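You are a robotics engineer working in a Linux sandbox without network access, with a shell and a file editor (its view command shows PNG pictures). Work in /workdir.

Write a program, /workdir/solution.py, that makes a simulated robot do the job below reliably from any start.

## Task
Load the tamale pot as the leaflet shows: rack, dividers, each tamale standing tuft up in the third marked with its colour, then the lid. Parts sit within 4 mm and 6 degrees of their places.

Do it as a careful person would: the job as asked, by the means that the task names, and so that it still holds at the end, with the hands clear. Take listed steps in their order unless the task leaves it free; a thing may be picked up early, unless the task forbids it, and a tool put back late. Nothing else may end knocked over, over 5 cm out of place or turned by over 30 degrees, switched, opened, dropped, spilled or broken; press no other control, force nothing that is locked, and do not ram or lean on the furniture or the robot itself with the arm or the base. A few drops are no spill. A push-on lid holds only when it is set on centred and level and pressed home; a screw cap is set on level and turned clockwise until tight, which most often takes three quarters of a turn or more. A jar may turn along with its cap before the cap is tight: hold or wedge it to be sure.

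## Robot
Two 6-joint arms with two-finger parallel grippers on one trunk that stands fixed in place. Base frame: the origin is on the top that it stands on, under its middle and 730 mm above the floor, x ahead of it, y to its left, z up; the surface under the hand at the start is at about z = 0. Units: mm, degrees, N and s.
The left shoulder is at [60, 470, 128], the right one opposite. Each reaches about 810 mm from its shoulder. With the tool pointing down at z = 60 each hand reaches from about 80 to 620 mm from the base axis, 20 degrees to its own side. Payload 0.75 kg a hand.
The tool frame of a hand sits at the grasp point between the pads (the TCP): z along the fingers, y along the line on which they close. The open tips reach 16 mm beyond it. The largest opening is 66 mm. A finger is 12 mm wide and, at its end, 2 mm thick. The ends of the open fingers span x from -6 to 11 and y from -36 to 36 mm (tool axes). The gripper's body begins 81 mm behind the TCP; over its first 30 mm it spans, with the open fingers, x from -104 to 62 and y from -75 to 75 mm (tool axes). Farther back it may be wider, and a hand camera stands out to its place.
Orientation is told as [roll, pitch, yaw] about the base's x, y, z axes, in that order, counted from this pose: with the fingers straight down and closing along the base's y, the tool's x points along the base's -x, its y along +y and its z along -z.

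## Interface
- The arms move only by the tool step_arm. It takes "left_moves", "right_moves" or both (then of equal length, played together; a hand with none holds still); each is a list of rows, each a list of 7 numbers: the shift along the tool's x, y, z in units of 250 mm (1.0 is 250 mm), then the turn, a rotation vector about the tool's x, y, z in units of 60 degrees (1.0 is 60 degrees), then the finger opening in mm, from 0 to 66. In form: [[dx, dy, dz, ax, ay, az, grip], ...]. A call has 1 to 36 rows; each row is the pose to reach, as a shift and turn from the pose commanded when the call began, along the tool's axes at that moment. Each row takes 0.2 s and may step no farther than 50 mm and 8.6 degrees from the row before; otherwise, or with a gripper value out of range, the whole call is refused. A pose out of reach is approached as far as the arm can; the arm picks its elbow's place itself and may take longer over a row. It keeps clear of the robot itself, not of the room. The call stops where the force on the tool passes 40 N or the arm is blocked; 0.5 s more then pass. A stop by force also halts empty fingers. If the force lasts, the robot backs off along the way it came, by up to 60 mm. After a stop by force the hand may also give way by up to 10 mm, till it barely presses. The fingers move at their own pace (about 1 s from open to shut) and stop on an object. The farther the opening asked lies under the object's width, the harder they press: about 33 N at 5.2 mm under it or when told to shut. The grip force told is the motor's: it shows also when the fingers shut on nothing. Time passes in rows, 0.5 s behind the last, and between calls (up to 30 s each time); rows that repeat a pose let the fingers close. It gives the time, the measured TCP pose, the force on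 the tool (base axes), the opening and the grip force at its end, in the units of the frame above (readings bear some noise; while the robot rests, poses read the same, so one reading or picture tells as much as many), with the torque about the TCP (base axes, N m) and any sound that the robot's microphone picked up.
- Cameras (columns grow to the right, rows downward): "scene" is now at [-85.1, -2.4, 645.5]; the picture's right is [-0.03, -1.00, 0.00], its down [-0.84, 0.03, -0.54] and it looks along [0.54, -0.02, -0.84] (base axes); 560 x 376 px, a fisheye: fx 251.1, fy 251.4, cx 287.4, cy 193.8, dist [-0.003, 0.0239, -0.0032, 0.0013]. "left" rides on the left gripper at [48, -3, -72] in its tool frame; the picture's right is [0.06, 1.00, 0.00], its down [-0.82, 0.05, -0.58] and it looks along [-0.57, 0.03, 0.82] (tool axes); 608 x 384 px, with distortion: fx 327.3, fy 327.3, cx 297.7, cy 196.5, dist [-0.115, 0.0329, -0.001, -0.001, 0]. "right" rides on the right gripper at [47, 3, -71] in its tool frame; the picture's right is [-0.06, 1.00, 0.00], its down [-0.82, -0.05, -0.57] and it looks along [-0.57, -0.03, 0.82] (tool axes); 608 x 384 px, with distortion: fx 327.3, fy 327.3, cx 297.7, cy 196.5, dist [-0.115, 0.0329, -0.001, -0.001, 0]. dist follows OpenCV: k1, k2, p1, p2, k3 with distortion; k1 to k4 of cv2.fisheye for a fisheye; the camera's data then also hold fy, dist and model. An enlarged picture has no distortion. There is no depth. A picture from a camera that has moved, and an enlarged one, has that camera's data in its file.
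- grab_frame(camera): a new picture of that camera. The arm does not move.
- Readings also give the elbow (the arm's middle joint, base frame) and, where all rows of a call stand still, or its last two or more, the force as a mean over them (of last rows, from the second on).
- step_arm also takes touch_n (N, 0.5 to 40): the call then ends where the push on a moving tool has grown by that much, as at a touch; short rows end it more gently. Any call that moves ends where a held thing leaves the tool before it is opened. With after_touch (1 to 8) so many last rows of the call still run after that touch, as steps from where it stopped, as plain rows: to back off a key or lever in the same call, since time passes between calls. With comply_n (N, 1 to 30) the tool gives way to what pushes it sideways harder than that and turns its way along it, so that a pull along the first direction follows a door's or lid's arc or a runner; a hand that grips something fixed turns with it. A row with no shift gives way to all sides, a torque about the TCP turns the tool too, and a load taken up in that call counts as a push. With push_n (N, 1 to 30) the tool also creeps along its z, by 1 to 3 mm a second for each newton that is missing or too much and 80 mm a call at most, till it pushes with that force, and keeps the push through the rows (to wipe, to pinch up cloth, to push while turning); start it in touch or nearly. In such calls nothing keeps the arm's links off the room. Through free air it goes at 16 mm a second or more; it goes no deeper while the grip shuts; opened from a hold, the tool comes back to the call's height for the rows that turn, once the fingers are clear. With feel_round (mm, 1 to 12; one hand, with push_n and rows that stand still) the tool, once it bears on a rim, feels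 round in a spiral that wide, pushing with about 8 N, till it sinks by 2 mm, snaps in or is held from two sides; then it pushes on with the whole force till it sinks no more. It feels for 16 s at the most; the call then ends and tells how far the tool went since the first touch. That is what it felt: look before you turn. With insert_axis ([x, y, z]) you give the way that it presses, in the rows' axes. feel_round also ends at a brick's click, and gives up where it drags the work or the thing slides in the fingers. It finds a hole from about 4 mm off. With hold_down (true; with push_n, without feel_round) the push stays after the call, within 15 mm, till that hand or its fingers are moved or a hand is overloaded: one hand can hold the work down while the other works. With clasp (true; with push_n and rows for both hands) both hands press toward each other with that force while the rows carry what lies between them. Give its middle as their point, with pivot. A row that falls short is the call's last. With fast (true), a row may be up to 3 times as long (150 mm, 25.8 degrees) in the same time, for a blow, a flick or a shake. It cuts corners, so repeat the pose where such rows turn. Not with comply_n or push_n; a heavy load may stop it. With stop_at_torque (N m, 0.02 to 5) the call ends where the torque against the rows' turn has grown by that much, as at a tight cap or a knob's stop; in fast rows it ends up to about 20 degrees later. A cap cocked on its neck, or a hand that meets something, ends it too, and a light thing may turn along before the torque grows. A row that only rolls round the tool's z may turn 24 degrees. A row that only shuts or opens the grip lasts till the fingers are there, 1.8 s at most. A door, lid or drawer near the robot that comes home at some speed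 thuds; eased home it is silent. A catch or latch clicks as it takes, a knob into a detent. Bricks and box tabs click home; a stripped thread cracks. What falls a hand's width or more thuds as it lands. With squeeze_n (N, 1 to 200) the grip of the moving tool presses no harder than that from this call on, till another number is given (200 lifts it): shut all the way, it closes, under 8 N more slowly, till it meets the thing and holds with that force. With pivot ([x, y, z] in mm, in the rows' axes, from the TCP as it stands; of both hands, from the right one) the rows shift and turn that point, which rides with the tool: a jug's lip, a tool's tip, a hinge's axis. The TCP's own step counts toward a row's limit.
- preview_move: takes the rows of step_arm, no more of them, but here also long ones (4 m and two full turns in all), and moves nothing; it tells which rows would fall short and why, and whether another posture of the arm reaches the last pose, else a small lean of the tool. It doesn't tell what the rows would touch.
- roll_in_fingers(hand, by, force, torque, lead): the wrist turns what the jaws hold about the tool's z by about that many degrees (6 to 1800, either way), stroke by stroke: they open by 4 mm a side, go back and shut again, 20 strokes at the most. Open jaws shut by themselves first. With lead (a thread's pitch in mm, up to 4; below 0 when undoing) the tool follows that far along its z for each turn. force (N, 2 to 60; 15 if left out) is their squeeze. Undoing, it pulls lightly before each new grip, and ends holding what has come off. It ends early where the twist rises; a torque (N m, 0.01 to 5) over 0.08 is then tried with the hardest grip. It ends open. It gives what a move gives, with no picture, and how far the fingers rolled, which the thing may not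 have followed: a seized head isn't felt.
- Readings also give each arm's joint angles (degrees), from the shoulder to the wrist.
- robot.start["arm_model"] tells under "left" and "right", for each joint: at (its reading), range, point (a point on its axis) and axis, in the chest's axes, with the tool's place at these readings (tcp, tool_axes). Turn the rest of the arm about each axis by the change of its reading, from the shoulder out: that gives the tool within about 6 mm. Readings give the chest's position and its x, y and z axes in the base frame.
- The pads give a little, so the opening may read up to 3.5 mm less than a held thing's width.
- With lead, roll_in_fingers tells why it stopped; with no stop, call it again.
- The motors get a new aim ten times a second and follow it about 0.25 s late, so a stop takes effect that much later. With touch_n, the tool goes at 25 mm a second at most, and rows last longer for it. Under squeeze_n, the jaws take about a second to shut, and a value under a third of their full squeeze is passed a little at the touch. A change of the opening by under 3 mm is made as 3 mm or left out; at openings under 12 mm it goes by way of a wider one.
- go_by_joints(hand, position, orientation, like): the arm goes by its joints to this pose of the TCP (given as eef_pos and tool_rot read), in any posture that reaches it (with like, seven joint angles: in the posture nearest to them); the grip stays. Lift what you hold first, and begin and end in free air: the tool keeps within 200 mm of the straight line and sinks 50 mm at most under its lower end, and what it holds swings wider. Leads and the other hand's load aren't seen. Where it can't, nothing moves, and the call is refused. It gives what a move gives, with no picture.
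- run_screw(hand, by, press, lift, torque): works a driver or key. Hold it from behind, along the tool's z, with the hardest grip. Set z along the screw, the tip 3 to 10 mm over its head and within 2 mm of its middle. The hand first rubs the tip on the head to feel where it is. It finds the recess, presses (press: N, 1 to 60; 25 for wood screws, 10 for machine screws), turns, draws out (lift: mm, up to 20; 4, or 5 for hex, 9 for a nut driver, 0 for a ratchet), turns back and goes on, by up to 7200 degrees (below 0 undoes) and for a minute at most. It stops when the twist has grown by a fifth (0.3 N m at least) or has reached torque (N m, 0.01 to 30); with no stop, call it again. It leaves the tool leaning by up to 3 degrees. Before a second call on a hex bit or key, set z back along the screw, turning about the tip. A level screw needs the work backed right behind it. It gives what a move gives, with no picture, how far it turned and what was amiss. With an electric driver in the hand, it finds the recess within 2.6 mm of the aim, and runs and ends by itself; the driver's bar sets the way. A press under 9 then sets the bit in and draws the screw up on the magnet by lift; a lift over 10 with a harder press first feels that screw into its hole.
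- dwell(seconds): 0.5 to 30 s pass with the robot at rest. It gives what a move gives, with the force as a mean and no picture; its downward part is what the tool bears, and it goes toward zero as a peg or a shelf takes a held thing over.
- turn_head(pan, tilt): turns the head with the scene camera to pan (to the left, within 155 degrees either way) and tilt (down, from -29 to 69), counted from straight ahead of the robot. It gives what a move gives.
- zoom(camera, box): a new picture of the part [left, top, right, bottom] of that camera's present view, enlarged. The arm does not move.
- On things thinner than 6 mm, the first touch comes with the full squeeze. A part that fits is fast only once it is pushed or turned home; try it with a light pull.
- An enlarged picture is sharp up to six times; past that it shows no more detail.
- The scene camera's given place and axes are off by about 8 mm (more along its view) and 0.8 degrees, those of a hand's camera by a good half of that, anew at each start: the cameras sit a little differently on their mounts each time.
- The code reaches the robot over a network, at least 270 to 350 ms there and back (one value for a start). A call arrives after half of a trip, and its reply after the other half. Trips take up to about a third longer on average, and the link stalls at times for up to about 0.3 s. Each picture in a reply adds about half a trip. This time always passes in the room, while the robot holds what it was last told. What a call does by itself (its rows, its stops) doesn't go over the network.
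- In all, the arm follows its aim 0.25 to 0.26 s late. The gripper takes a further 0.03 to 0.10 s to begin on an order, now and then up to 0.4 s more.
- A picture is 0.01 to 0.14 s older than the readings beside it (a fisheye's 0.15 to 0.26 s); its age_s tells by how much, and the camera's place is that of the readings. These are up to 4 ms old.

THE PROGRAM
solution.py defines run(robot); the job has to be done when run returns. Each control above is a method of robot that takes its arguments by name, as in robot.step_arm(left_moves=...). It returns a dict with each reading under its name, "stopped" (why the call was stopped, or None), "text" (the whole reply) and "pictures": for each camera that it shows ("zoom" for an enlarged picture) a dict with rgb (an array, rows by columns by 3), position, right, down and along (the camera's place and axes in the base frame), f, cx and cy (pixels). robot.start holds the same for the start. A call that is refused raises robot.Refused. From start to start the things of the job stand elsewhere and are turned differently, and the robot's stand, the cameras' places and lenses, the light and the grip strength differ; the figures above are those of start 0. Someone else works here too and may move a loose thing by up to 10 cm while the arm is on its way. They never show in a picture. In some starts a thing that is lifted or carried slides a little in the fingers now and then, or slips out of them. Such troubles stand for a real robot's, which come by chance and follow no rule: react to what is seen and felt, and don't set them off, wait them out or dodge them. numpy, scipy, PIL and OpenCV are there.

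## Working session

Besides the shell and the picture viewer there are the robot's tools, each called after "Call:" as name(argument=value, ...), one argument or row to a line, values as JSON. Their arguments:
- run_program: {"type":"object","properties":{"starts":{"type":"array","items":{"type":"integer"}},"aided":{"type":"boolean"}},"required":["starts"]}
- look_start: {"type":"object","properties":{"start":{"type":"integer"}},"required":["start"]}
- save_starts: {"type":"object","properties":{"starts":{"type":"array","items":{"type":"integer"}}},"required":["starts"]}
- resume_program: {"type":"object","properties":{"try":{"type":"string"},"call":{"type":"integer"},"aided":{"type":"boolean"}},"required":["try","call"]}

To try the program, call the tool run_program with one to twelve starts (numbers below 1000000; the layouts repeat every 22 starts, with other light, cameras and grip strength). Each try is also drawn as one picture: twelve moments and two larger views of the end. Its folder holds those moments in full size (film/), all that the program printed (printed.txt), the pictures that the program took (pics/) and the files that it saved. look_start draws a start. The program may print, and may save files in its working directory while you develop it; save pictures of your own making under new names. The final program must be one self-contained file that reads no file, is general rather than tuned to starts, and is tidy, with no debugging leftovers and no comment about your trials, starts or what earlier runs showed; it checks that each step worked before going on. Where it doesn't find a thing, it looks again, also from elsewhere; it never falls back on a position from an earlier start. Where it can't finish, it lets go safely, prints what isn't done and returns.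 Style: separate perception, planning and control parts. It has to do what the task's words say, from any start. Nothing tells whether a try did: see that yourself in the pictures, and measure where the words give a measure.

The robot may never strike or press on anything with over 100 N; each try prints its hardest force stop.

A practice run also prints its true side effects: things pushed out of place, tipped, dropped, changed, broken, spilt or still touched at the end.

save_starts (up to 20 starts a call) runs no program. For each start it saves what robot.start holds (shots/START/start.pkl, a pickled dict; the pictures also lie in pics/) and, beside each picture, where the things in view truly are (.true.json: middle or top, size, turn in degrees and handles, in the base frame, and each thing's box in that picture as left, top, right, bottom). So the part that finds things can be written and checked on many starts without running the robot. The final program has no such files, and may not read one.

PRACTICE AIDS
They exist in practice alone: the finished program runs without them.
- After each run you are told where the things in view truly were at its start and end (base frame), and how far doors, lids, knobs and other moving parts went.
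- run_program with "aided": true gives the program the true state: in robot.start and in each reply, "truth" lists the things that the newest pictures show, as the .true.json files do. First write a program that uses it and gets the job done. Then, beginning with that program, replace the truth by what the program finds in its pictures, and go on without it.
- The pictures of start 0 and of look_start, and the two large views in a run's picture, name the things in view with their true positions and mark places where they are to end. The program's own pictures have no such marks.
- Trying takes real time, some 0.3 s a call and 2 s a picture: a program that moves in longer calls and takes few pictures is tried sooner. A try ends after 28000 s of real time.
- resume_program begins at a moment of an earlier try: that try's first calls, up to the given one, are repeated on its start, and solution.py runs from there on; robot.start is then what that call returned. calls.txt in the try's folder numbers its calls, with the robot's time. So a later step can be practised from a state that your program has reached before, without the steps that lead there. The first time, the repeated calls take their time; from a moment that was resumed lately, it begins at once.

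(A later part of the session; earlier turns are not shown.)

View /tmp/m.png

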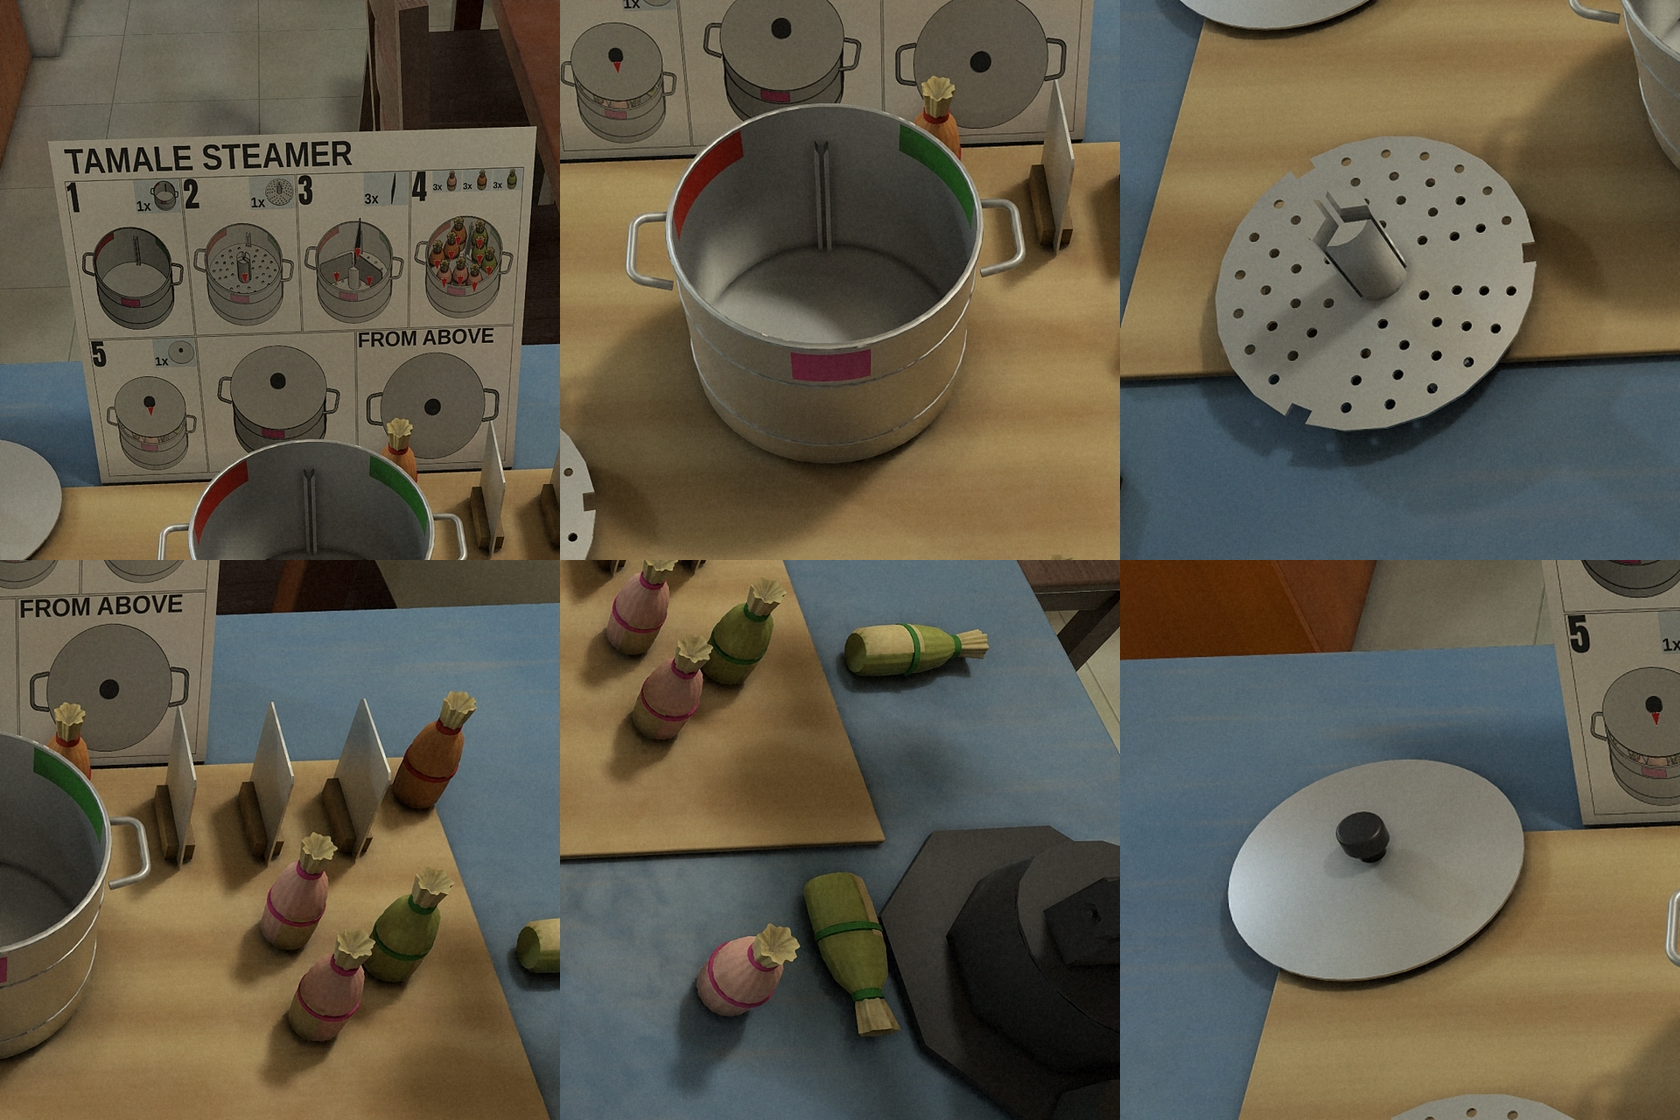

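```bash
cd /workdir; mkdir -p dev; cat > dev/mont.py <<'EOF'
import sys
from PIL import Image, ImageDraw
def mont(fs, cols=3, out='/tmp/m.png', scale=1.0):
    ims=[Image.open(f).convert('RGB') if isinstance(f,str) else Image.fromarray(f) for f in fs]
    if scale!=1: ims=[i.resize((int(i.width*scale),int(i.height*scale)),Image.LANCZOS) for i in ims]
    w=max(i.width for i in ims); h=max(i.height for i in ims)
    rows=(len(ims)+cols-1)//cols
    W=Image.new('RGB',(w*cols,h*rows))
    for k,i in enumerate(ims):
        W.paste(i,(w*(k%cols),h*(k//cols)))
        if isinstance(fs[k],str): ImageDraw.Draw(W).text((w*(k%cols)+3,h*(k//cols)+3),fs[k].split('/')[-1],fill=(255,255,0))
    W.save(out)
if __name__=='__main__':
    mont(sys.argv[3:],int(sys.argv[1]),scale=float(sys.argv[2]))
EOF
cat > solution.py <<'EOF'
import numpy as np, time
from scipy.spatial.transform import Rotation as Rot
R0=np.diag([-1.,1,-1])
def rot_of(rpy): return Rot.from_euler('xyz',rpy,degrees=True).as_matrix()@R0
def rpy_of(R): return Rot.from_matrix(R@R0).as_euler('xyz',degrees=True)
def tool(az,tilt,spin=0):
    return Rot.from_euler('z',az,degrees=True).as_matrix()@Rot.from_euler('y',-tilt,degrees=True).as_matrix()@Rot.from_euler('z',spin,degrees=True).as_matrix()@R0
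def zoom_at(robot,cam,pic,P,k):
    d=np.array(P)-pic['position']
    v=np.array([d@pic['right'],d@pic['down'],d@pic['along']])
    if cam=='scene':
        r=np.hypot(v[0],v[1]); th=np.arctan2(r,v[2]); u=pic['cx']+pic['f']*th*v[0]/r; w=pic['cy']+pic['f']*th*v[1]/r
    else:
        u=pic['cx']+pic['f']*v[0]/v[2]; w=pic['cy']+pic['f']*v[1]/v[2]
    h=pic['rgb'].shape[1]/k/2
    return robot.zoom(camera=cam,box=[int(u-h),int(w-h),int(u+h),int(w+h)])
def run(robot):
    s=robot.start
    t=time.time()
    zoom_at(robot,'scene',s['pictures']['scene'],[530,0,230],7)
    zoom_at(robot,'scene',s['pictures']['scene'],[200,234,80],12)
    print('t',time.time()-t)
    for hand,p,R in [('left',[200,234,200],tool(-60,10)),('left',[200,234,150],tool(-60,25)),('right',[330,-20,220],tool(60,25)),('right',[400,-170,170],tool(40,10)),('right',[440,-250,140],tool(90,30))]:
        t=time.time()
        if hand=='right' and p[1]==-20:
            robot.go_by_joints(hand='left',position=[330,400,280],orientation=[0,0,0])
            robot.go_by_joints(hand='right',position=[330,-200,300],orientation=list(rpy_of(R)))
        r=robot.go_by_joints(hand=hand,position=p,orientation=list(rpy_of(R)))
        print(hand,p,rpy_of(R).round(1),'t',time.time()-t); print(r['text'])
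        t=time.time()
        r=robot.grab_frame(camera=hand)
        print('t',time.time()-t, r['text'], r.keys())
        robot.zoom(camera=hand,box=[200,60,400,260])
    t=time.time()
    r=robot.step_arm(right_moves=[[0,0,-0.1,0,0,0,30],[0,0,-0.2,0,0,0,30]])
    print('t',time.time()-t, r['text'], r.keys(), r['pictures'].keys())
    r=robot.preview_move(right_moves=[[0,0,1,0,0,0,30],[0,0,2,0,0,0,30]])
    print(r['text'])
EOF
```

```text
(no output)
```

Call:
run_program(
  starts=[0],
  aided=true,
)

```text
start 0: the program ran to its end; ended at 20 s after 21 calls; force stops 0; side effects: none; picture: runs/005_start0/film.png
truly, at the start (base frame, mm): steaming rack middle [200.0, 234.0, 61.0], turned -173.0 degrees; divider middle [447.0, -170.0, 58.0], turned 0.0 degrees; divider middle [447.0, -240.0, 58.0], turned 0.0 degrees; divider middle [447.0, -310.0, 58.0], turned 0.0 degrees; green tamale middle [313.0, -466.0, 19.0], turned -179.0 degrees; green tamale middle [76.0, -336.0, 20.0], turned 90.0 degrees; green tamale middle [309.0, -312.0, 59.0], turned -20.0 degrees; red tamale middle [122.0, -119.0, 50.0], turned -177.0 degrees; red tamale middle [477.0, -85.0, 59.0], turned 92.0 degrees; red tamale middle [474.0, -378.0, 59.0], turned 99.0 degrees; pink tamale middle [61.0, -251.0, 50.0], turned 36.0 degrees; pink tamale middle [263.0, -248.0, 59.0], turned -169.0 degrees; pink tamale middle [342.0, -242.0, 59.0], turned -74.0 degrees; tamale pot lid middle [485.0, 336.0, 31.0], turned 13.0 degrees; milk fudge middle [230.0, 701.0, 9.0], turned 176.0 degrees
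truly, at the end (base frame, mm): steaming rack middle [200.0, 234.0, 61.0], turned -173.0 degrees; divider middle [447.0, -170.0, 58.0], turned 0.0 degrees; divider middle [447.0, -245.0, 58.0], turned 0.0 degrees; divider middle [447.0, -310.0, 58.0], turned 0.0 degrees; green tamale middle [313.0, -466.0, 19.0], turned -179.0 degrees; green tamale middle [76.0, -336.0, 20.0], turned 90.0 degrees; green tamale middle [309.0, -312.0, 59.0], turned -20.0 degrees; red tamale middle [122.0, -119.0, 50.0], turned -177.0 degrees; red tamale middle [477.0, -85.0, 59.0], turned 92.0 degrees; red tamale middle [474.0, -378.0, 59.0], turned 99.0 degrees; pink tamale middle [61.0, -251.0, 50.0], turned 36.0 degrees; pink tamale middle [263.0, -248.0, 59.0], turned -169.0 degrees; pink tamale middle [342.0, -242.0, 59.0], turned -74.0 degrees; tamale pot lid middle [485.0, 336.0, 31.0], turned 13.0 degrees; tamale pot middle [332.0, -2.0, 80.0], turned -90.0 degrees; steamer board middle [337.0, -2.0, 14.0], turned -90.0 degrees
8.2]
chest axes: [[1.0, 0.0, 0.0], [0.0, 1.0, 0.0], [0.0, 0.0, 1.0]]
head pan, tilt: [-1.8, 57.6]
t 0.6051599979400635 taken dict_keys(['stopped', 'text', 'taken', 'truth', 'pictures'])
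right [440, -250, 140] [  0. -30.  90.] t 1.820664405822754
clock: 17.7
left_eef_pos: [329.1, 399.8, 275.8]
left_tool_rot: [0.1, 0.7, -0.1]
left_wrist_force: [-1.2, 0.4, -0.5]
left_wrist_torque: [-0.01, -0.06, 0.0]
left_grip_width: 66.0
left_grasp_force: 0.1
left_joint angles: [14.6, -14.3, 0.0, 96.2, 0.0, 98.8, 14.5]
left_elbow: [44.0, 473.9, 433.1]
right_eef_pos: [437.6, -246.4, 128.1]
right_tool_rot: [1.9, -29.4, 89.4]
right_wrist_force: [8.2, 3.7, 0.5]
right_wrist_torque: [-0.06, 0.06, 0.07]
right_grip_width: 66.0
right_grasp_force: 0.0
right_joint angles: [18.1, 12.5, 0.0, 98.2, 31.6, 64.9, -84.4]
right_elbow: [177.1, -431.9, 408.0]
chest position: [0.1, -0.1, 128.2]
chest axes: [[1.0, 0.0, 0.0], [0.0, 1.0, 0.0], [0.0, 0.0, 1.0]]
head pan, tilt: [-1.8, 57.6]
t 1.345231056213379 taken dict_keys(['stopped', 'text', 'taken', 'truth', 'pictures'])
t 1.5477421283721924 clock: 19.9
left_eef_pos: [329.1, 399.8, 275.9]
left_tool_rot: [0.1, 0.7, -0.1]
left_wrist_force: [-1.1, -0.1, -0.7]
left_wrist_torque: [-0.02, -0.04, 0.01]
left_grip_width: 66.0
left_grasp_force: 0.0
left_joint angles: [14.6, -14.3, 0.0, 96.2, 0.0, 98.8, 14.5]
left_elbow: [44.0, 473.9, 433.1]
right_eef_pos: [437.8, -275.2, 166.5]
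right_tool_rot: [2.6, -29.2, 88.9]
right_wrist_force: [0.7, -0.4, -3.6]
right_wrist_torque: [0.07, -0.08, -0.07]
right_grip_width: 30.0
right_grasp_force: 0.1
right_joint angles: [14.2, 9.1, 0.0, 95.2, 30.2, 72.6, -83.8]
right_elbow: [163.2, -444.0, 415.1]
right joints allow a turn about the tool's z of: [260.0, -90.0]
chest position: [0.1, -0.1, 128.2]
chest axes: [[1.0, 0.0, 0.0], [0.0, 1.0, 0.0], [0.0, 0.0, 1.0]]
head pan, tilt: [-1.8, 57.6] dict_keys(['stopped', 'text', 'clock', 'left_eef_pos', 'left_tool_rot', 'left_wrist_force', 'left_wrist_torque', 'left_grip_width', 'left_grasp_force', 'left_joint angles', 'left_elbow', 'right_eef_pos', 'right_tool_rot', 'right_wrist_force', 'right_wrist_torque', 'right_grip_width', 'right_grasp_force', 'right_joint angles', 'right_elbow', "right joints allow a turn about the tool's z of", 'chest position', 'chest axes', 'head pan, tilt', 'truth', 'pictures']) dict_keys([])
right hand would fall short: row 2 (row 2: joint 2 at its end (1 is at the shoulder); short by 34.0 mm and 0.0 degrees; no clear posture reaches the last pose from here)
```

```bash
cd /workdir; ls runs/005_start0/pics/*.png | tr '\n' ' '; grep -E "^(left|right) \[|eef_pos|tool_rot|^t " runs/005_start0/printed.txt | cut -c1-80| head -40; python3 dev/mont.py 3 1 $(ls runs/005_start0/pics/*.png | tail -n +4 | head -6)
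```

```text
runs/005_start0/pics/000_left.png runs/005_start0/pics/000_right.png runs/005_start0/pics/000_scene.png runs/005_start0/pics/001_zoom.png runs/005_start0/pics/002_zoom.png runs/005_start0/pics/004_left.png runs/005_start0/pics/005_zoom.png runs/005_start0/pics/008_left.png runs/005_start0/pics/009_zoom.png runs/005_start0/pics/014_right.png runs/005_start0/pics/015_zoom.png runs/005_start0/pics/017_right.png runs/005_start0/pics/018_zoom.png runs/005_start0/pics/021_right.png runs/005_start0/pics/022_zoom.png t 1.4488110542297363
left [200, 234, 200] [  0. -10. -60.] t 1.4878010749816895
left_eef_pos: [200.5, 234.1, 195.1]
left_tool_rot: [-0.1, -8.7, -59.7]
right_eef_pos: [359.4, -479.9, 298.6]
right_tool_rot: [-0.1, 0.7, -0.1]
t 0.7135934829711914 taken dict_keys(['stopped', 'text', 'taken', 'truth', 'pict
left [200, 234, 150] [  0. -25. -60.] t 0.9823989868164062
left_eef_pos: [198.9, 235.0, 146.0]
left_tool_rot: [-0.2, -23.9, -60.0]
right_eef_pos: [359.4, -479.9, 298.5]
right_tool_rot: [-0.1, 0.7, -0.1]
t 0.9009299278259277 taken dict_keys(['stopped', 'text', 'taken', 'truth', 'pict
right [330, -20, 220] [ -0. -25.  60.] t 3.35898756980896
left_eef_pos: [328.9, 400.0, 275.6]
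left_tool_rot: [0.1, 0.7, -0.1]
right_eef_pos: [327.2, -22.9, 210.9]
right_tool_rot: [0.2, -23.6, 60.3]
t 1.0703413486480713 taken dict_keys(['stopped', 'text', 'taken', 'truth', 'pict
right [400, -170, 170] [  0. -10.  40.] t 0.909461498260498
left_eef_pos: [329.0, 399.8, 275.6]
left_tool_rot: [0.1, 0.7, -0.1]
right_eef_pos: [402.5, -169.5, 156.5]
right_tool_rot: [0.0, -8.5, 40.0]
t 0.6051599979400635 taken dict_keys(['stopped', 'text', 'taken', 'truth', 'pict
right [440, -250, 140] [  0. -30.  90.] t 1.820664405822754
left_eef_pos: [329.1, 399.8, 275.8]
left_tool_rot: [0.1, 0.7, -0.1]
right_eef_pos: [437.6, -246.4, 128.1]
right_tool_rot: [1.9, -29.4, 89.4]
t 1.345231056213379 taken dict_keys(['stopped', 'text', 'taken', 'truth', 'pictu
t 1.5477421283721924 clock: 19.9
left_eef_pos: [329.1, 399.8, 275.9]
left_tool_rot: [0.1, 0.7, -0.1]
right_eef_pos: [437.8, -275.2, 166.5]
right_tool_rot: [2.6, -29.2, 88.9]
head pan, tilt: [-1.8, 57.6] dict_keys(['stopped', 'text', 'clock', 'left_eef_po
```

View /tmp/m.png

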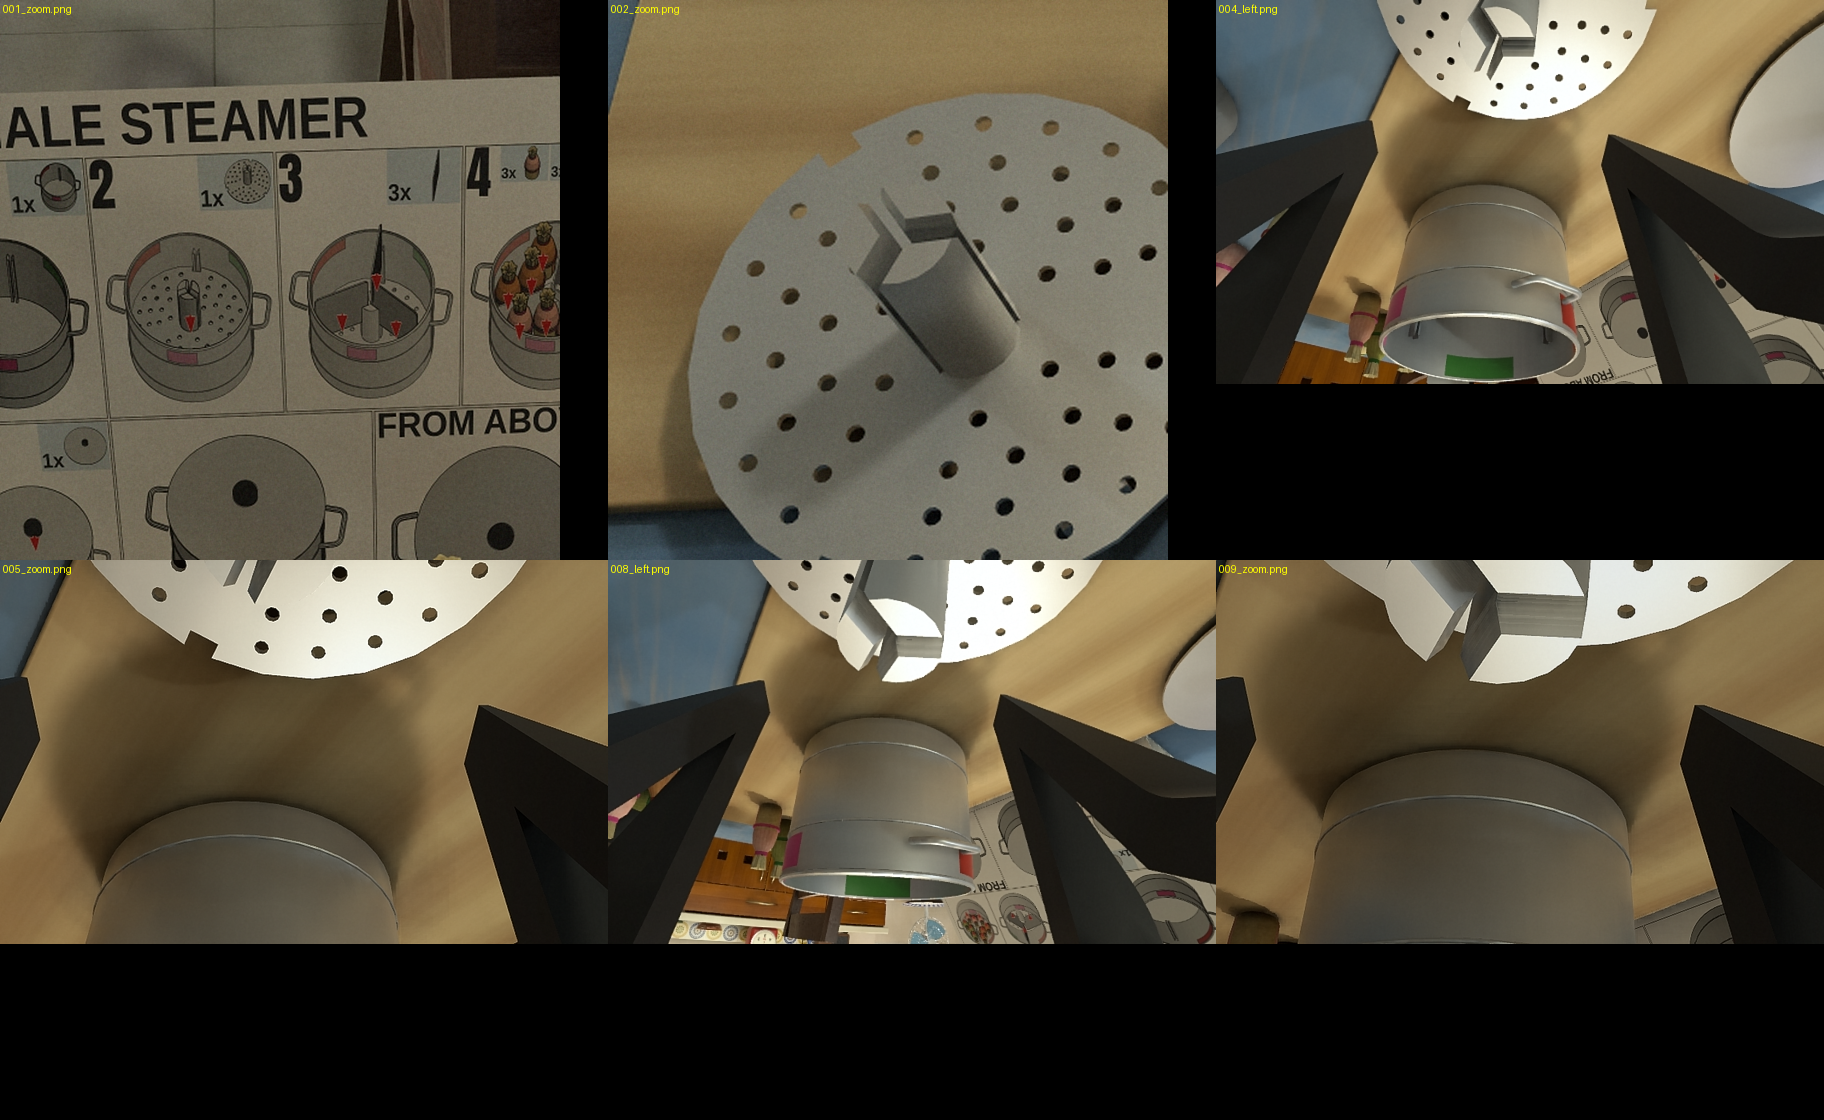

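```bash
cd /workdir; python3 dev/mont.py 2 1 $(ls runs/005_start0/pics/*.png | tail -n 6)
```

```text
(no output)
```

View /tmp/m.png

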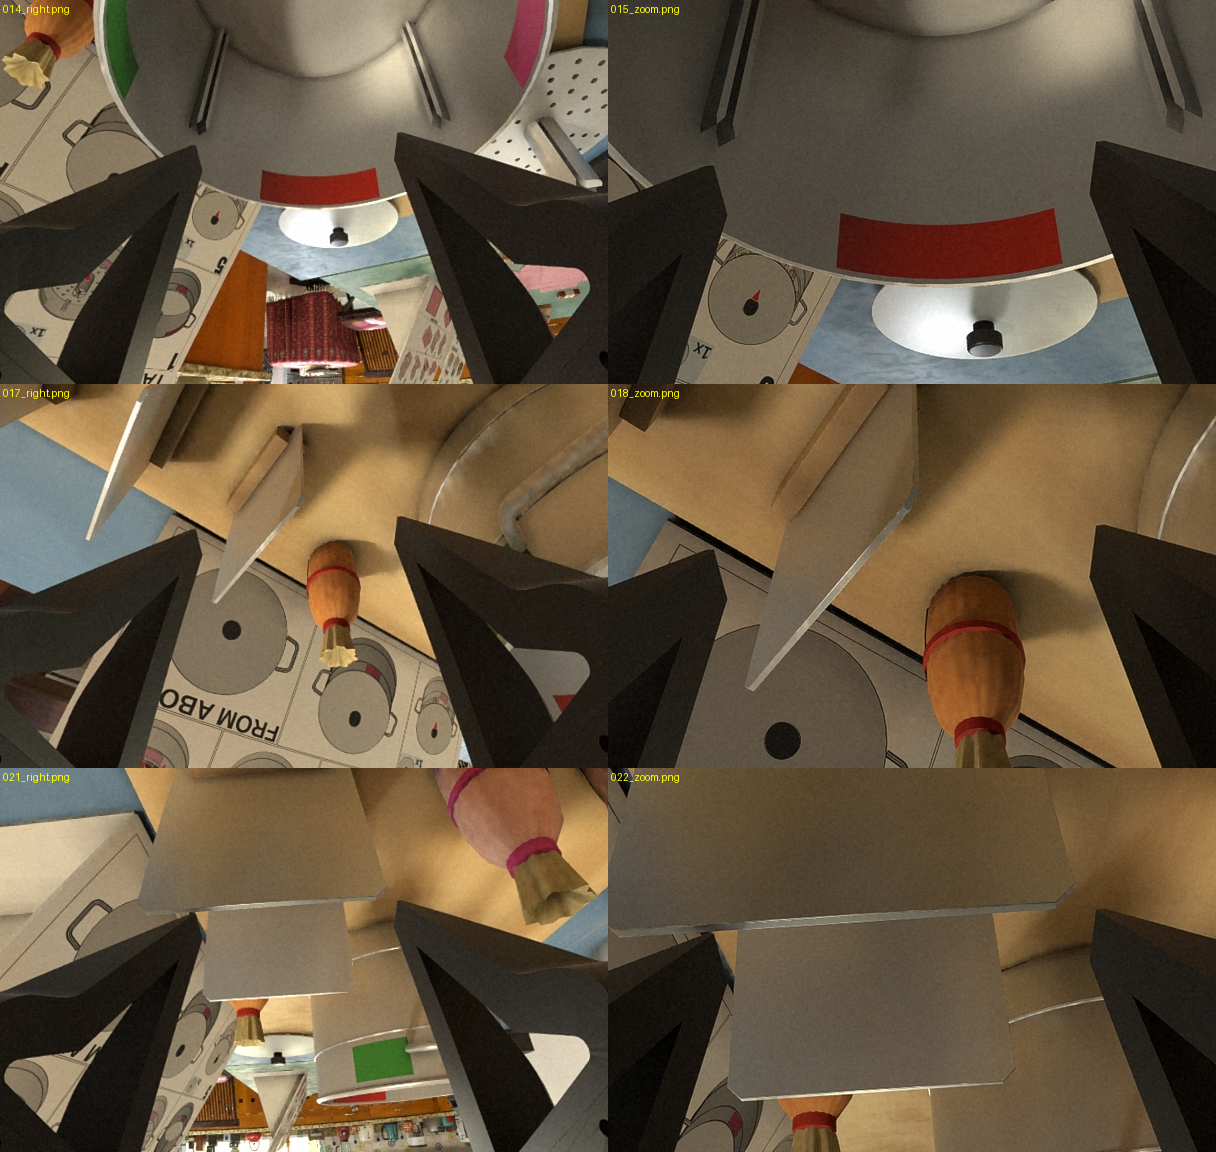

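View /workdir/runs/005_start0/film.png

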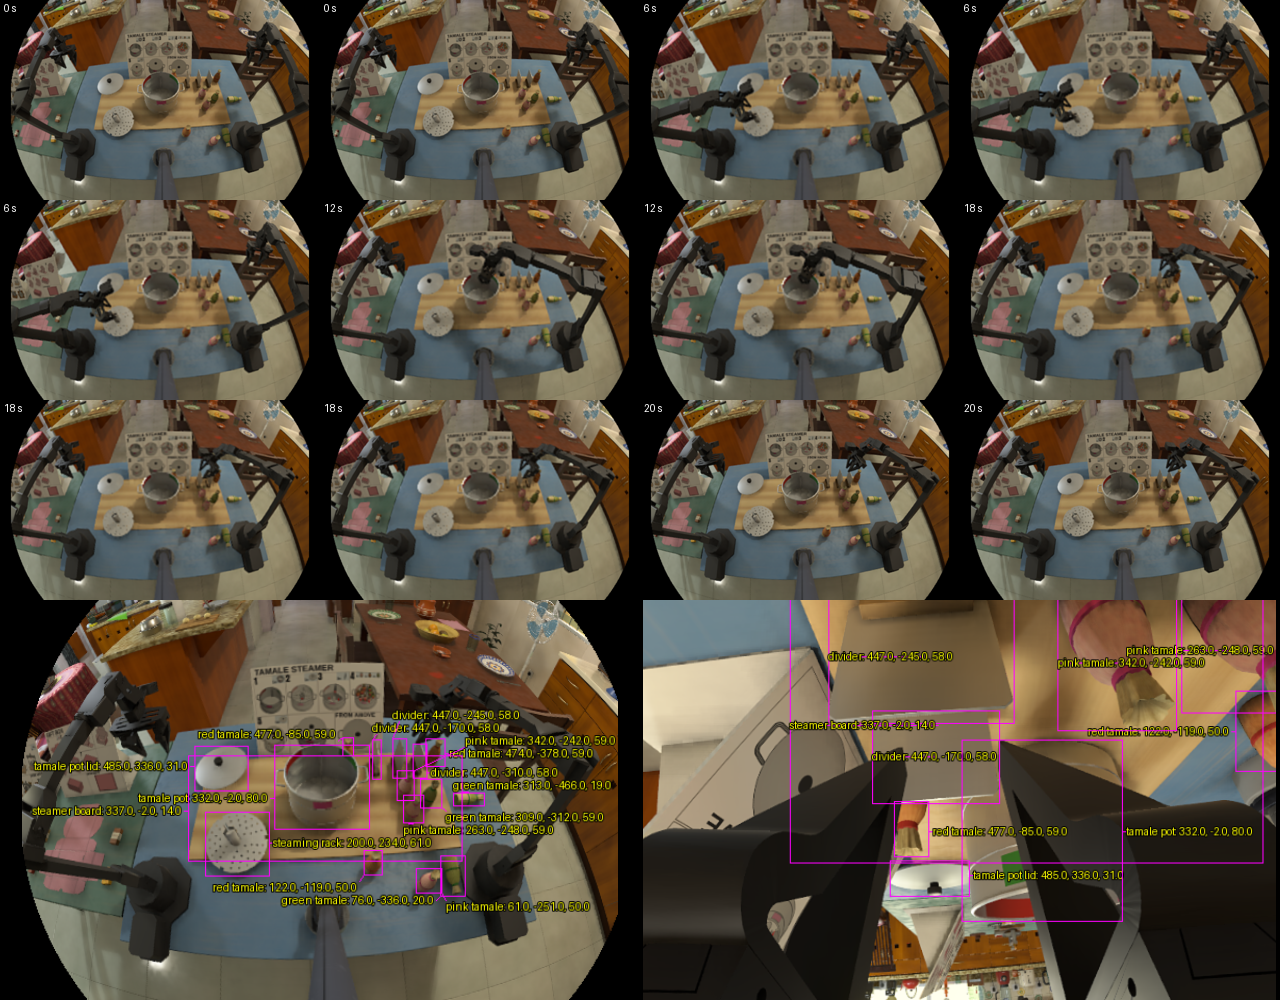

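```bash
cd /workdir; cat > dev/base.py <<'EOF'
import numpy as np, time, pickle, cv2
from scipy.spatial.transform import Rotation as Rot
from scipy.optimize import least_squares
R0=np.diag([-1.,1,-1])
def rot_of(rpy): return Rot.from_euler('xyz',rpy,degrees=True).as_matrix()@R0
def rpy_of(R): return Rot.from_matrix(R@R0).as_euler('xyz',degrees=True)
def rz(a): return Rot.from_euler('z',a,degrees=True).as_matrix()
def ry(a): return Rot.from_euler('y',a,degrees=True).as_matrix()
def rx(a): return Rot.from_euler('x',a,degrees=True).as_matrix()
def tool(az,tilt,spin=0): return rz(az)@ry(-tilt)@rz(spin)@R0
def T(R=None,p=(0,0,0)):
    M=np.eye(4); M[:3,3]=p
    if R is not None: M[:3,:3]=R
    return M
inv=np.linalg.inv
def app(M,P): return np.asarray(P,float)@M[:3,:3].T+M[:3,3]
def exp6(v): return T(Rot.from_rotvec(np.radians(v[3:])).as_matrix(),v[:3])
def log6(M): return np.r_[M[:3,3],np.degrees(Rot.from_matrix(M[:3,:3]).as_rotvec())]
def campose(p):
    R=np.c_[p['right'],p['down'],p['along']]
    return T(Rot.from_matrix(R).as_matrix(),p['position'])
def proj_c(p,V):
    V=np.atleast_2d(V); z=V[:,2]; x=V[:,0]/z; y=V[:,1]/z
    m=p.get('model')
    if m=='fisheye':
        r=np.hypot(V[:,0],V[:,1])+1e-9; th=np.arctan2(r,z); k=p['dist']
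        d=th*(1+k[0]*th**2+k[1]*th**4+k[2]*th**6+k[3]*th**8); x=V[:,0]*d/r; y=V[:,1]*d/r
    elif m=='radial':
        k1,k2,p1,p2,k3=p['dist']; r2=x*x+y*y; s=1+k1*r2+k2*r2**2+k3*r2**3
        x,y=x*s+2*p1*x*y+p2*(r2+2*x*x), y*s+p1*(r2+2*y*y)+2*p2*x*y
    return np.c_[p['cx']+p['f']*x,p['cy']+p.get('fy',p['f'])*y]
def proj(p,P,C=None):
    if C is None: C=campose(p)
    return proj_c(p,app(inv(C),np.atleast_2d(P)))
def rays_c(p,uv):
    uv=np.atleast_2d(np.array(uv,float)); K=np.array([[p['f'],0,p['cx']],[0,p.get('fy',p['f']),p['cy']],[0,0,1]])
    m=p.get('model')
    if m=='fisheye': xy=cv2.fisheye.undistortPoints(uv[:,None],K,np.array(p['dist'],float))[:,0]
    elif m=='radial': xy=cv2.undistortPointsIter(uv[:,None],K,np.array(p['dist'],float),None,None,(3,30,1e-6))[:,0]
    else: xy=(uv-K[:2,2])/[K[0,0],K[1,1]]
    d=np.c_[xy,np.ones(len(xy))]
    return d/np.linalg.norm(d,axis=1)[:,None]
def onplane(p,uv,z,C=None):
    if C is None: C=campose(p)
    d=rays_c(p,uv)@C[:3,:3].T
    return C[:3,3]+d*((z-C[2,3])/d[:,2])[:,None]
def fk(model,q,chest=(0,0,128.2)):
    M=np.eye(4)
    for at,pt,ax,a in zip(model['at'],model['point'],model['axis'],q):
        ax=np.array(ax,float)
        if not ax.any(): continue
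        R=Rot.from_rotvec(ax/np.linalg.norm(ax)*np.radians(a-at)).as_matrix()
        M=M@T(R,np.array(pt)-R@pt)
    return T(None,chest)@M@T(Rot.from_matrix(np.array(model['tool_axes']).T).as_matrix(),model['tcp'])
def read_pose(r,h): return T(rot_of(r[h+'_tool_rot']),r[h+'_eef_pos'])
def zoom_at(robot,cam,pic,P,size):
    u,w=proj(pic,P)[0]; h=size/2
    return robot.zoom(camera=cam,box=[int(u-h),int(w-h),int(u+h),int(w+h)])
EOF
cat > dev/e1.py <<'EOF'
def run(robot):
    s=robot.start
    log=dict(start=s,views=[],zooms=[])
    sc=s['pictures']['scene']
    rack=[t for t in s['truth'] if 'rack' in t['name']][0]['centre']
    for P,size in [(rack,80),([332,-2,110],100),([332,-2,110],70),([447,-240,58],80),([420,290,30],80),([157,388,9],60),([157,-392,9],60),([517,388,9],60),([517,-392,9],60),([540,-90,170],50),([540,60,170],50)]:
        log['zooms'].append(zoom_at(robot,'scene',sc,P,size)['pictures']['zoom'])
    rng=np.random.default_rng(1)
    CAM=inv(read_pose(s,'left'))@campose(s['pictures']['left'])
    n=0
    while n<36:
        az=rng.uniform(-90,-20); tilt=rng.uniform(-30,20); spin=rng.uniform(-100,100)
        R=tool(az,tilt,spin); d=rng.uniform(230,330)
        C=R@CAM[:3,:3]
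        look=C@np.array([rng.uniform(-.1,.1),rng.uniform(-.3,-.1),1])
        p=np.array([rack[0],rack[1],40])-look*d-R@CAM[:3,3]
        w=p-R[:,2]*200
        if p[2]<190 or not 200<np.linalg.norm(w-[60,470,128])<580 or np.hypot(w[0]-60,w[1]-470)<130 or p[0]<100: continue
        if np.hypot(p[0]-332,p[1])<220 and p[2]<230: continue
        try: r=robot.go_by_joints(hand='left',position=list(p),orientation=list(rpy_of(R)))
        except robot.Refused as e: print(e); continue
        r=robot.dwell(seconds=0.5)
        g=robot.grab_frame(camera='left')
        log['views'].append(dict(hand='left',cmd=T(R,p),r=r,pic=g['pictures']['left'])); n+=1
    pickle.dump(log,open('log.pkl','wb'))
EOF
cat dev/base.py dev/e1.py > solution.py
```

```text
(no output)
```

Call:
run_program(
  starts=[1,2],
  aided=true,
)

```text
start 1: the program ran to its end; ended at 153 s after 121 calls; force stops 0; side effects: none; picture: runs/006_start1/film.png
truly, at the start (base frame, mm): steaming rack middle [249.0, 213.0, 63.0], turned -90.0 degrees; divider middle [447.0, -170.0, 58.0], turned 0.0 degrees; divider middle [447.0, -240.0, 58.0], turned 0.0 degrees; divider middle [447.0, -310.0, 58.0], turned 0.0 degrees; green tamale middle [193.0, 55.0, 59.0], turned 25.0 degrees; green tamale middle [85.0, -97.0, 20.0], turned -89.0 degrees; green tamale middle [202.0, -473.0, 19.0], turned 0.0 degrees; red tamale middle [271.0, -179.0, 59.0], turned -20.0 degrees; red tamale middle [484.0, 81.0, 59.0], turned -4.0 degrees; red tamale middle [440.0, -376.0, 59.0], turned -53.0 degrees; pink tamale middle [64.0, -185.0, 50.0], turned -97.0 degrees; pink tamale middle [257.0, -335.0, 59.0], turned 145.0 degrees; pink tamale middle [599.0, -337.0, 19.0], turned 94.0 degrees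; tamale pot lid middle [420.0, 290.0, 31.0], turned -90.0 degrees; milk fudge middle [230.0, 701.0, 9.0], turned 176.0 degrees
truly, at the end (base frame, mm): steaming rack middle [249.0, 213.0, 63.0], turned -90.0 degrees; divider middle [447.0, -170.0, 58.0], turned 0.0 degrees; divider middle [447.0, -240.0, 58.0], turned 0.0 degrees; divider middle [447.0, -310.0, 58.0], turned 0.0 degrees; green tamale middle [193.0, 55.0, 59.0], turned 25.0 degrees; green tamale middle [85.0, -97.0, 20.0], turned -89.0 degrees; green tamale middle [202.0, -473.0, 19.0], turned 0.0 degrees; red tamale middle [271.0, -179.0, 59.0], turned -20.0 degrees; red tamale middle [484.0, 81.0, 59.0], turned -4.0 degrees; red tamale middle [440.0, -376.0, 59.0], turned -53.0 degrees; pink tamale middle [64.0, -185.0, 50.0], turned -97.0 degrees; pink tamale middle [257.0, -335.0, 59.0], turned 145.0 degrees; pink tamale middle [599.0, -337.0, 19.0], turned 94.0 degrees; tamale pot lid middle [420.0, 290.0, 31.0], turned -90.0 degrees; tamale pot middle [332.0, -2.0, 80.0], turned -90.0 degrees; steamer board middle [337.0, -2.0, 14.0], turned -90.0 degrees
it found no way there; nothing moved
it found no way there; nothing moved

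start 2: the program ran to its end; ended at 152 s after 121 calls; force stops 0; side effects: none; picture: runs/006_start2/film.png
truly, at the start (base frame, mm): steaming rack middle [249.0, 213.0, 63.0], turned -90.0 degrees; divider middle [447.0, -170.0, 58.0], turned 0.0 degrees; divider middle [447.0, -240.0, 58.0], turned 0.0 degrees; divider middle [447.0, -310.0, 58.0], turned 0.0 degrees; green tamale middle [265.0, -270.0, 59.0], turned -34.0 degrees; green tamale middle [304.0, -388.0, 59.0], turned -150.0 degrees; green tamale middle [-2.0, -226.0, 50.0], turned -42.0 degrees; red tamale middle [168.0, -236.0, 59.0], turned 78.0 degrees; red tamale middle [365.0, -178.0, 59.0], turned 155.0 degrees; red tamale middle [425.0, -412.0, 50.0], turned 128.0 degrees; pink tamale middle [62.0, -107.0, 50.0], turned -156.0 degrees; pink tamale middle [102.0, 15.0, 50.0], turned 172.0 degrees; pink tamale middle [342.0, -242.0, 59.0], turned -74.0 degrees; tamale pot lid middle [420.0, 290.0, 31.0], turned -90.0 degrees; milk fudge middle [230.0, 701.0, 9.0], turned 176.0 degrees; coconut bar middle [90.0, 691.0, 9.0], turned -175.0 degrees
truly, at the end (base frame, mm): steaming rack middle [249.0, 213.0, 63.0], turned -90.0 degrees; divider middle [447.0, -170.0, 58.0], turned 0.0 degrees; divider middle [447.0, -240.0, 58.0], turned 0.0 degrees; divider middle [447.0, -310.0, 58.0], turned 0.0 degrees; green tamale middle [265.0, -270.0, 59.0], turned -34.0 degrees; green tamale middle [304.0, -388.0, 59.0], turned -150.0 degrees; green tamale middle [-2.0, -226.0, 50.0], turned -42.0 degrees; red tamale middle [168.0, -236.0, 59.0], turned 78.0 degrees; red tamale middle [365.0, -178.0, 59.0], turned 155.0 degrees; red tamale middle [425.0, -412.0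, 50.0], turned 128.0 degrees; pink tamale middle [62.0, -107.0, 50.0], turned -156.0 degrees; pink tamale middle [102.0, 15.0, 50.0], turned 172.0 degrees; pink tamale middle [342.0, -242.0, 59.0], turned -74.0 degrees; tamale pot lid middle [420.0, 290.0, 31.0], turned -90.0 degrees; tamale pot middle [332.0, -2.0, 80.0], turned -90.0 degrees; steamer board middle [337.0, -2.0, 14.0], turned -90.0 degrees
it found no way there; nothing moved
it found no way there; nothing moved
```

```bash
cd /workdir; ls runs/006_start1 | tr '\n' ' '; python3 - <<'EOF'
import sys; sys.path.insert(0,'dev')
from base import *; from mont import mont
L=pickle.load(open('runs/006_start1/log.pkl','rb'))
z=L['zooms']
mont([z[i]['rgb'] for i in (0,1,2,9,10,3)],3)
for v in L['views'][:6]:
    M=fk(L['start']['arm_model']['left'],v['r']['left_joint angles'],v['r']['chest position'])
    print(log6(inv(read_pose(v['r'],'left'))@M).round(2), log6(inv(read_pose(v['r'],'left'))@campose(v['pic'])).round(2))
EOF
```

```text
calls.txt film film.png log.pkl pics printed.txt solution.py [ 0.19  0.16 -0.29 -0.02  0.04  0.03] [ 48.42  -3.01 -72.05 -28.08 -26.38  83.65]
[-0.07 -0.02  0.09  0.06  0.03  0.05] [ 48.51  -2.84 -72.37 -28.11 -26.35  83.63]
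[ 0.09 -0.49  0.09 -0.03 -0.06  0.07] [ 47.97  -2.09 -71.69 -28.24 -26.48  83.57]
[-0.04  0.23 -0.12  0.05  0.02  0.01] [ 47.87  -1.67 -71.69 -28.17 -26.46  83.57]
[ 0.23 -0.1   0.19 -0.05  0.06  0.05] [ 48.31  -2.2  -72.05 -28.26 -26.47  83.63]
[ 0.61 -0.13 -0.19  0.04  0.01  0.05] [ 47.57  -1.75 -71.36 -28.12 -26.48  83.54]
```

View /tmp/m.png

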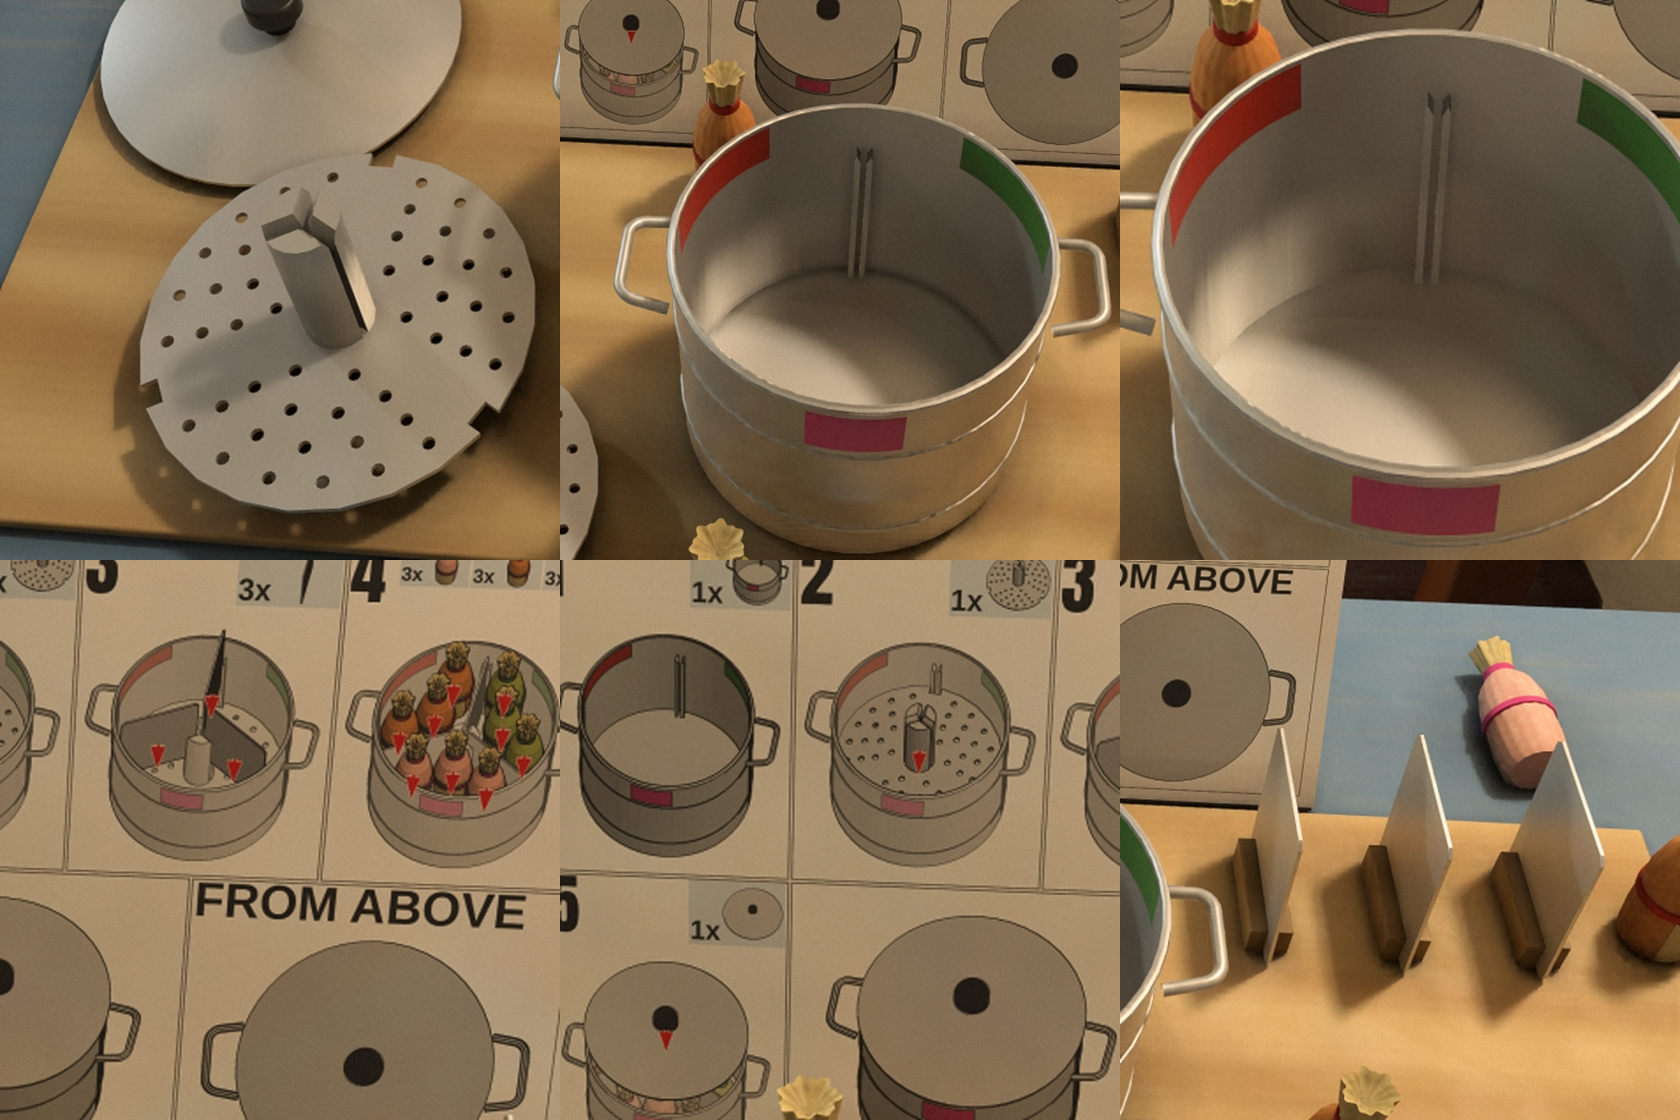

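```bash
cd /workdir; cat > dev/t1.py <<'EOF'
import sys; sys.path.insert(0,'dev')
from base import *; from mont import mont
L=pickle.load(open('runs/006_start1/log.pkl','rb'))
def rectify(p,c,z,half,s,C=None):
    g=np.arange(-half,half,1/s); Y,X=np.meshgrid(-g,-g)
    uv=proj(p,np.c_[X.ravel()+c[0],Y.ravel()+c[1],np.full(X.size,z)],C).astype(np.float32).reshape(*X.shape,2)
    return cv2.remap(p['rgb'],uv[...,0],uv[...,1],cv2.INTER_CUBIC)
ims=[rectify(L['zooms'][0],(249,213),40,110,2.5)]+[rectify(L['views'][i]['pic'],(249,213),40,110,2.5) for i in range(5)]
mont(ims,3)
EOF
python3 dev/t1.py
```

```text
(no output)
```

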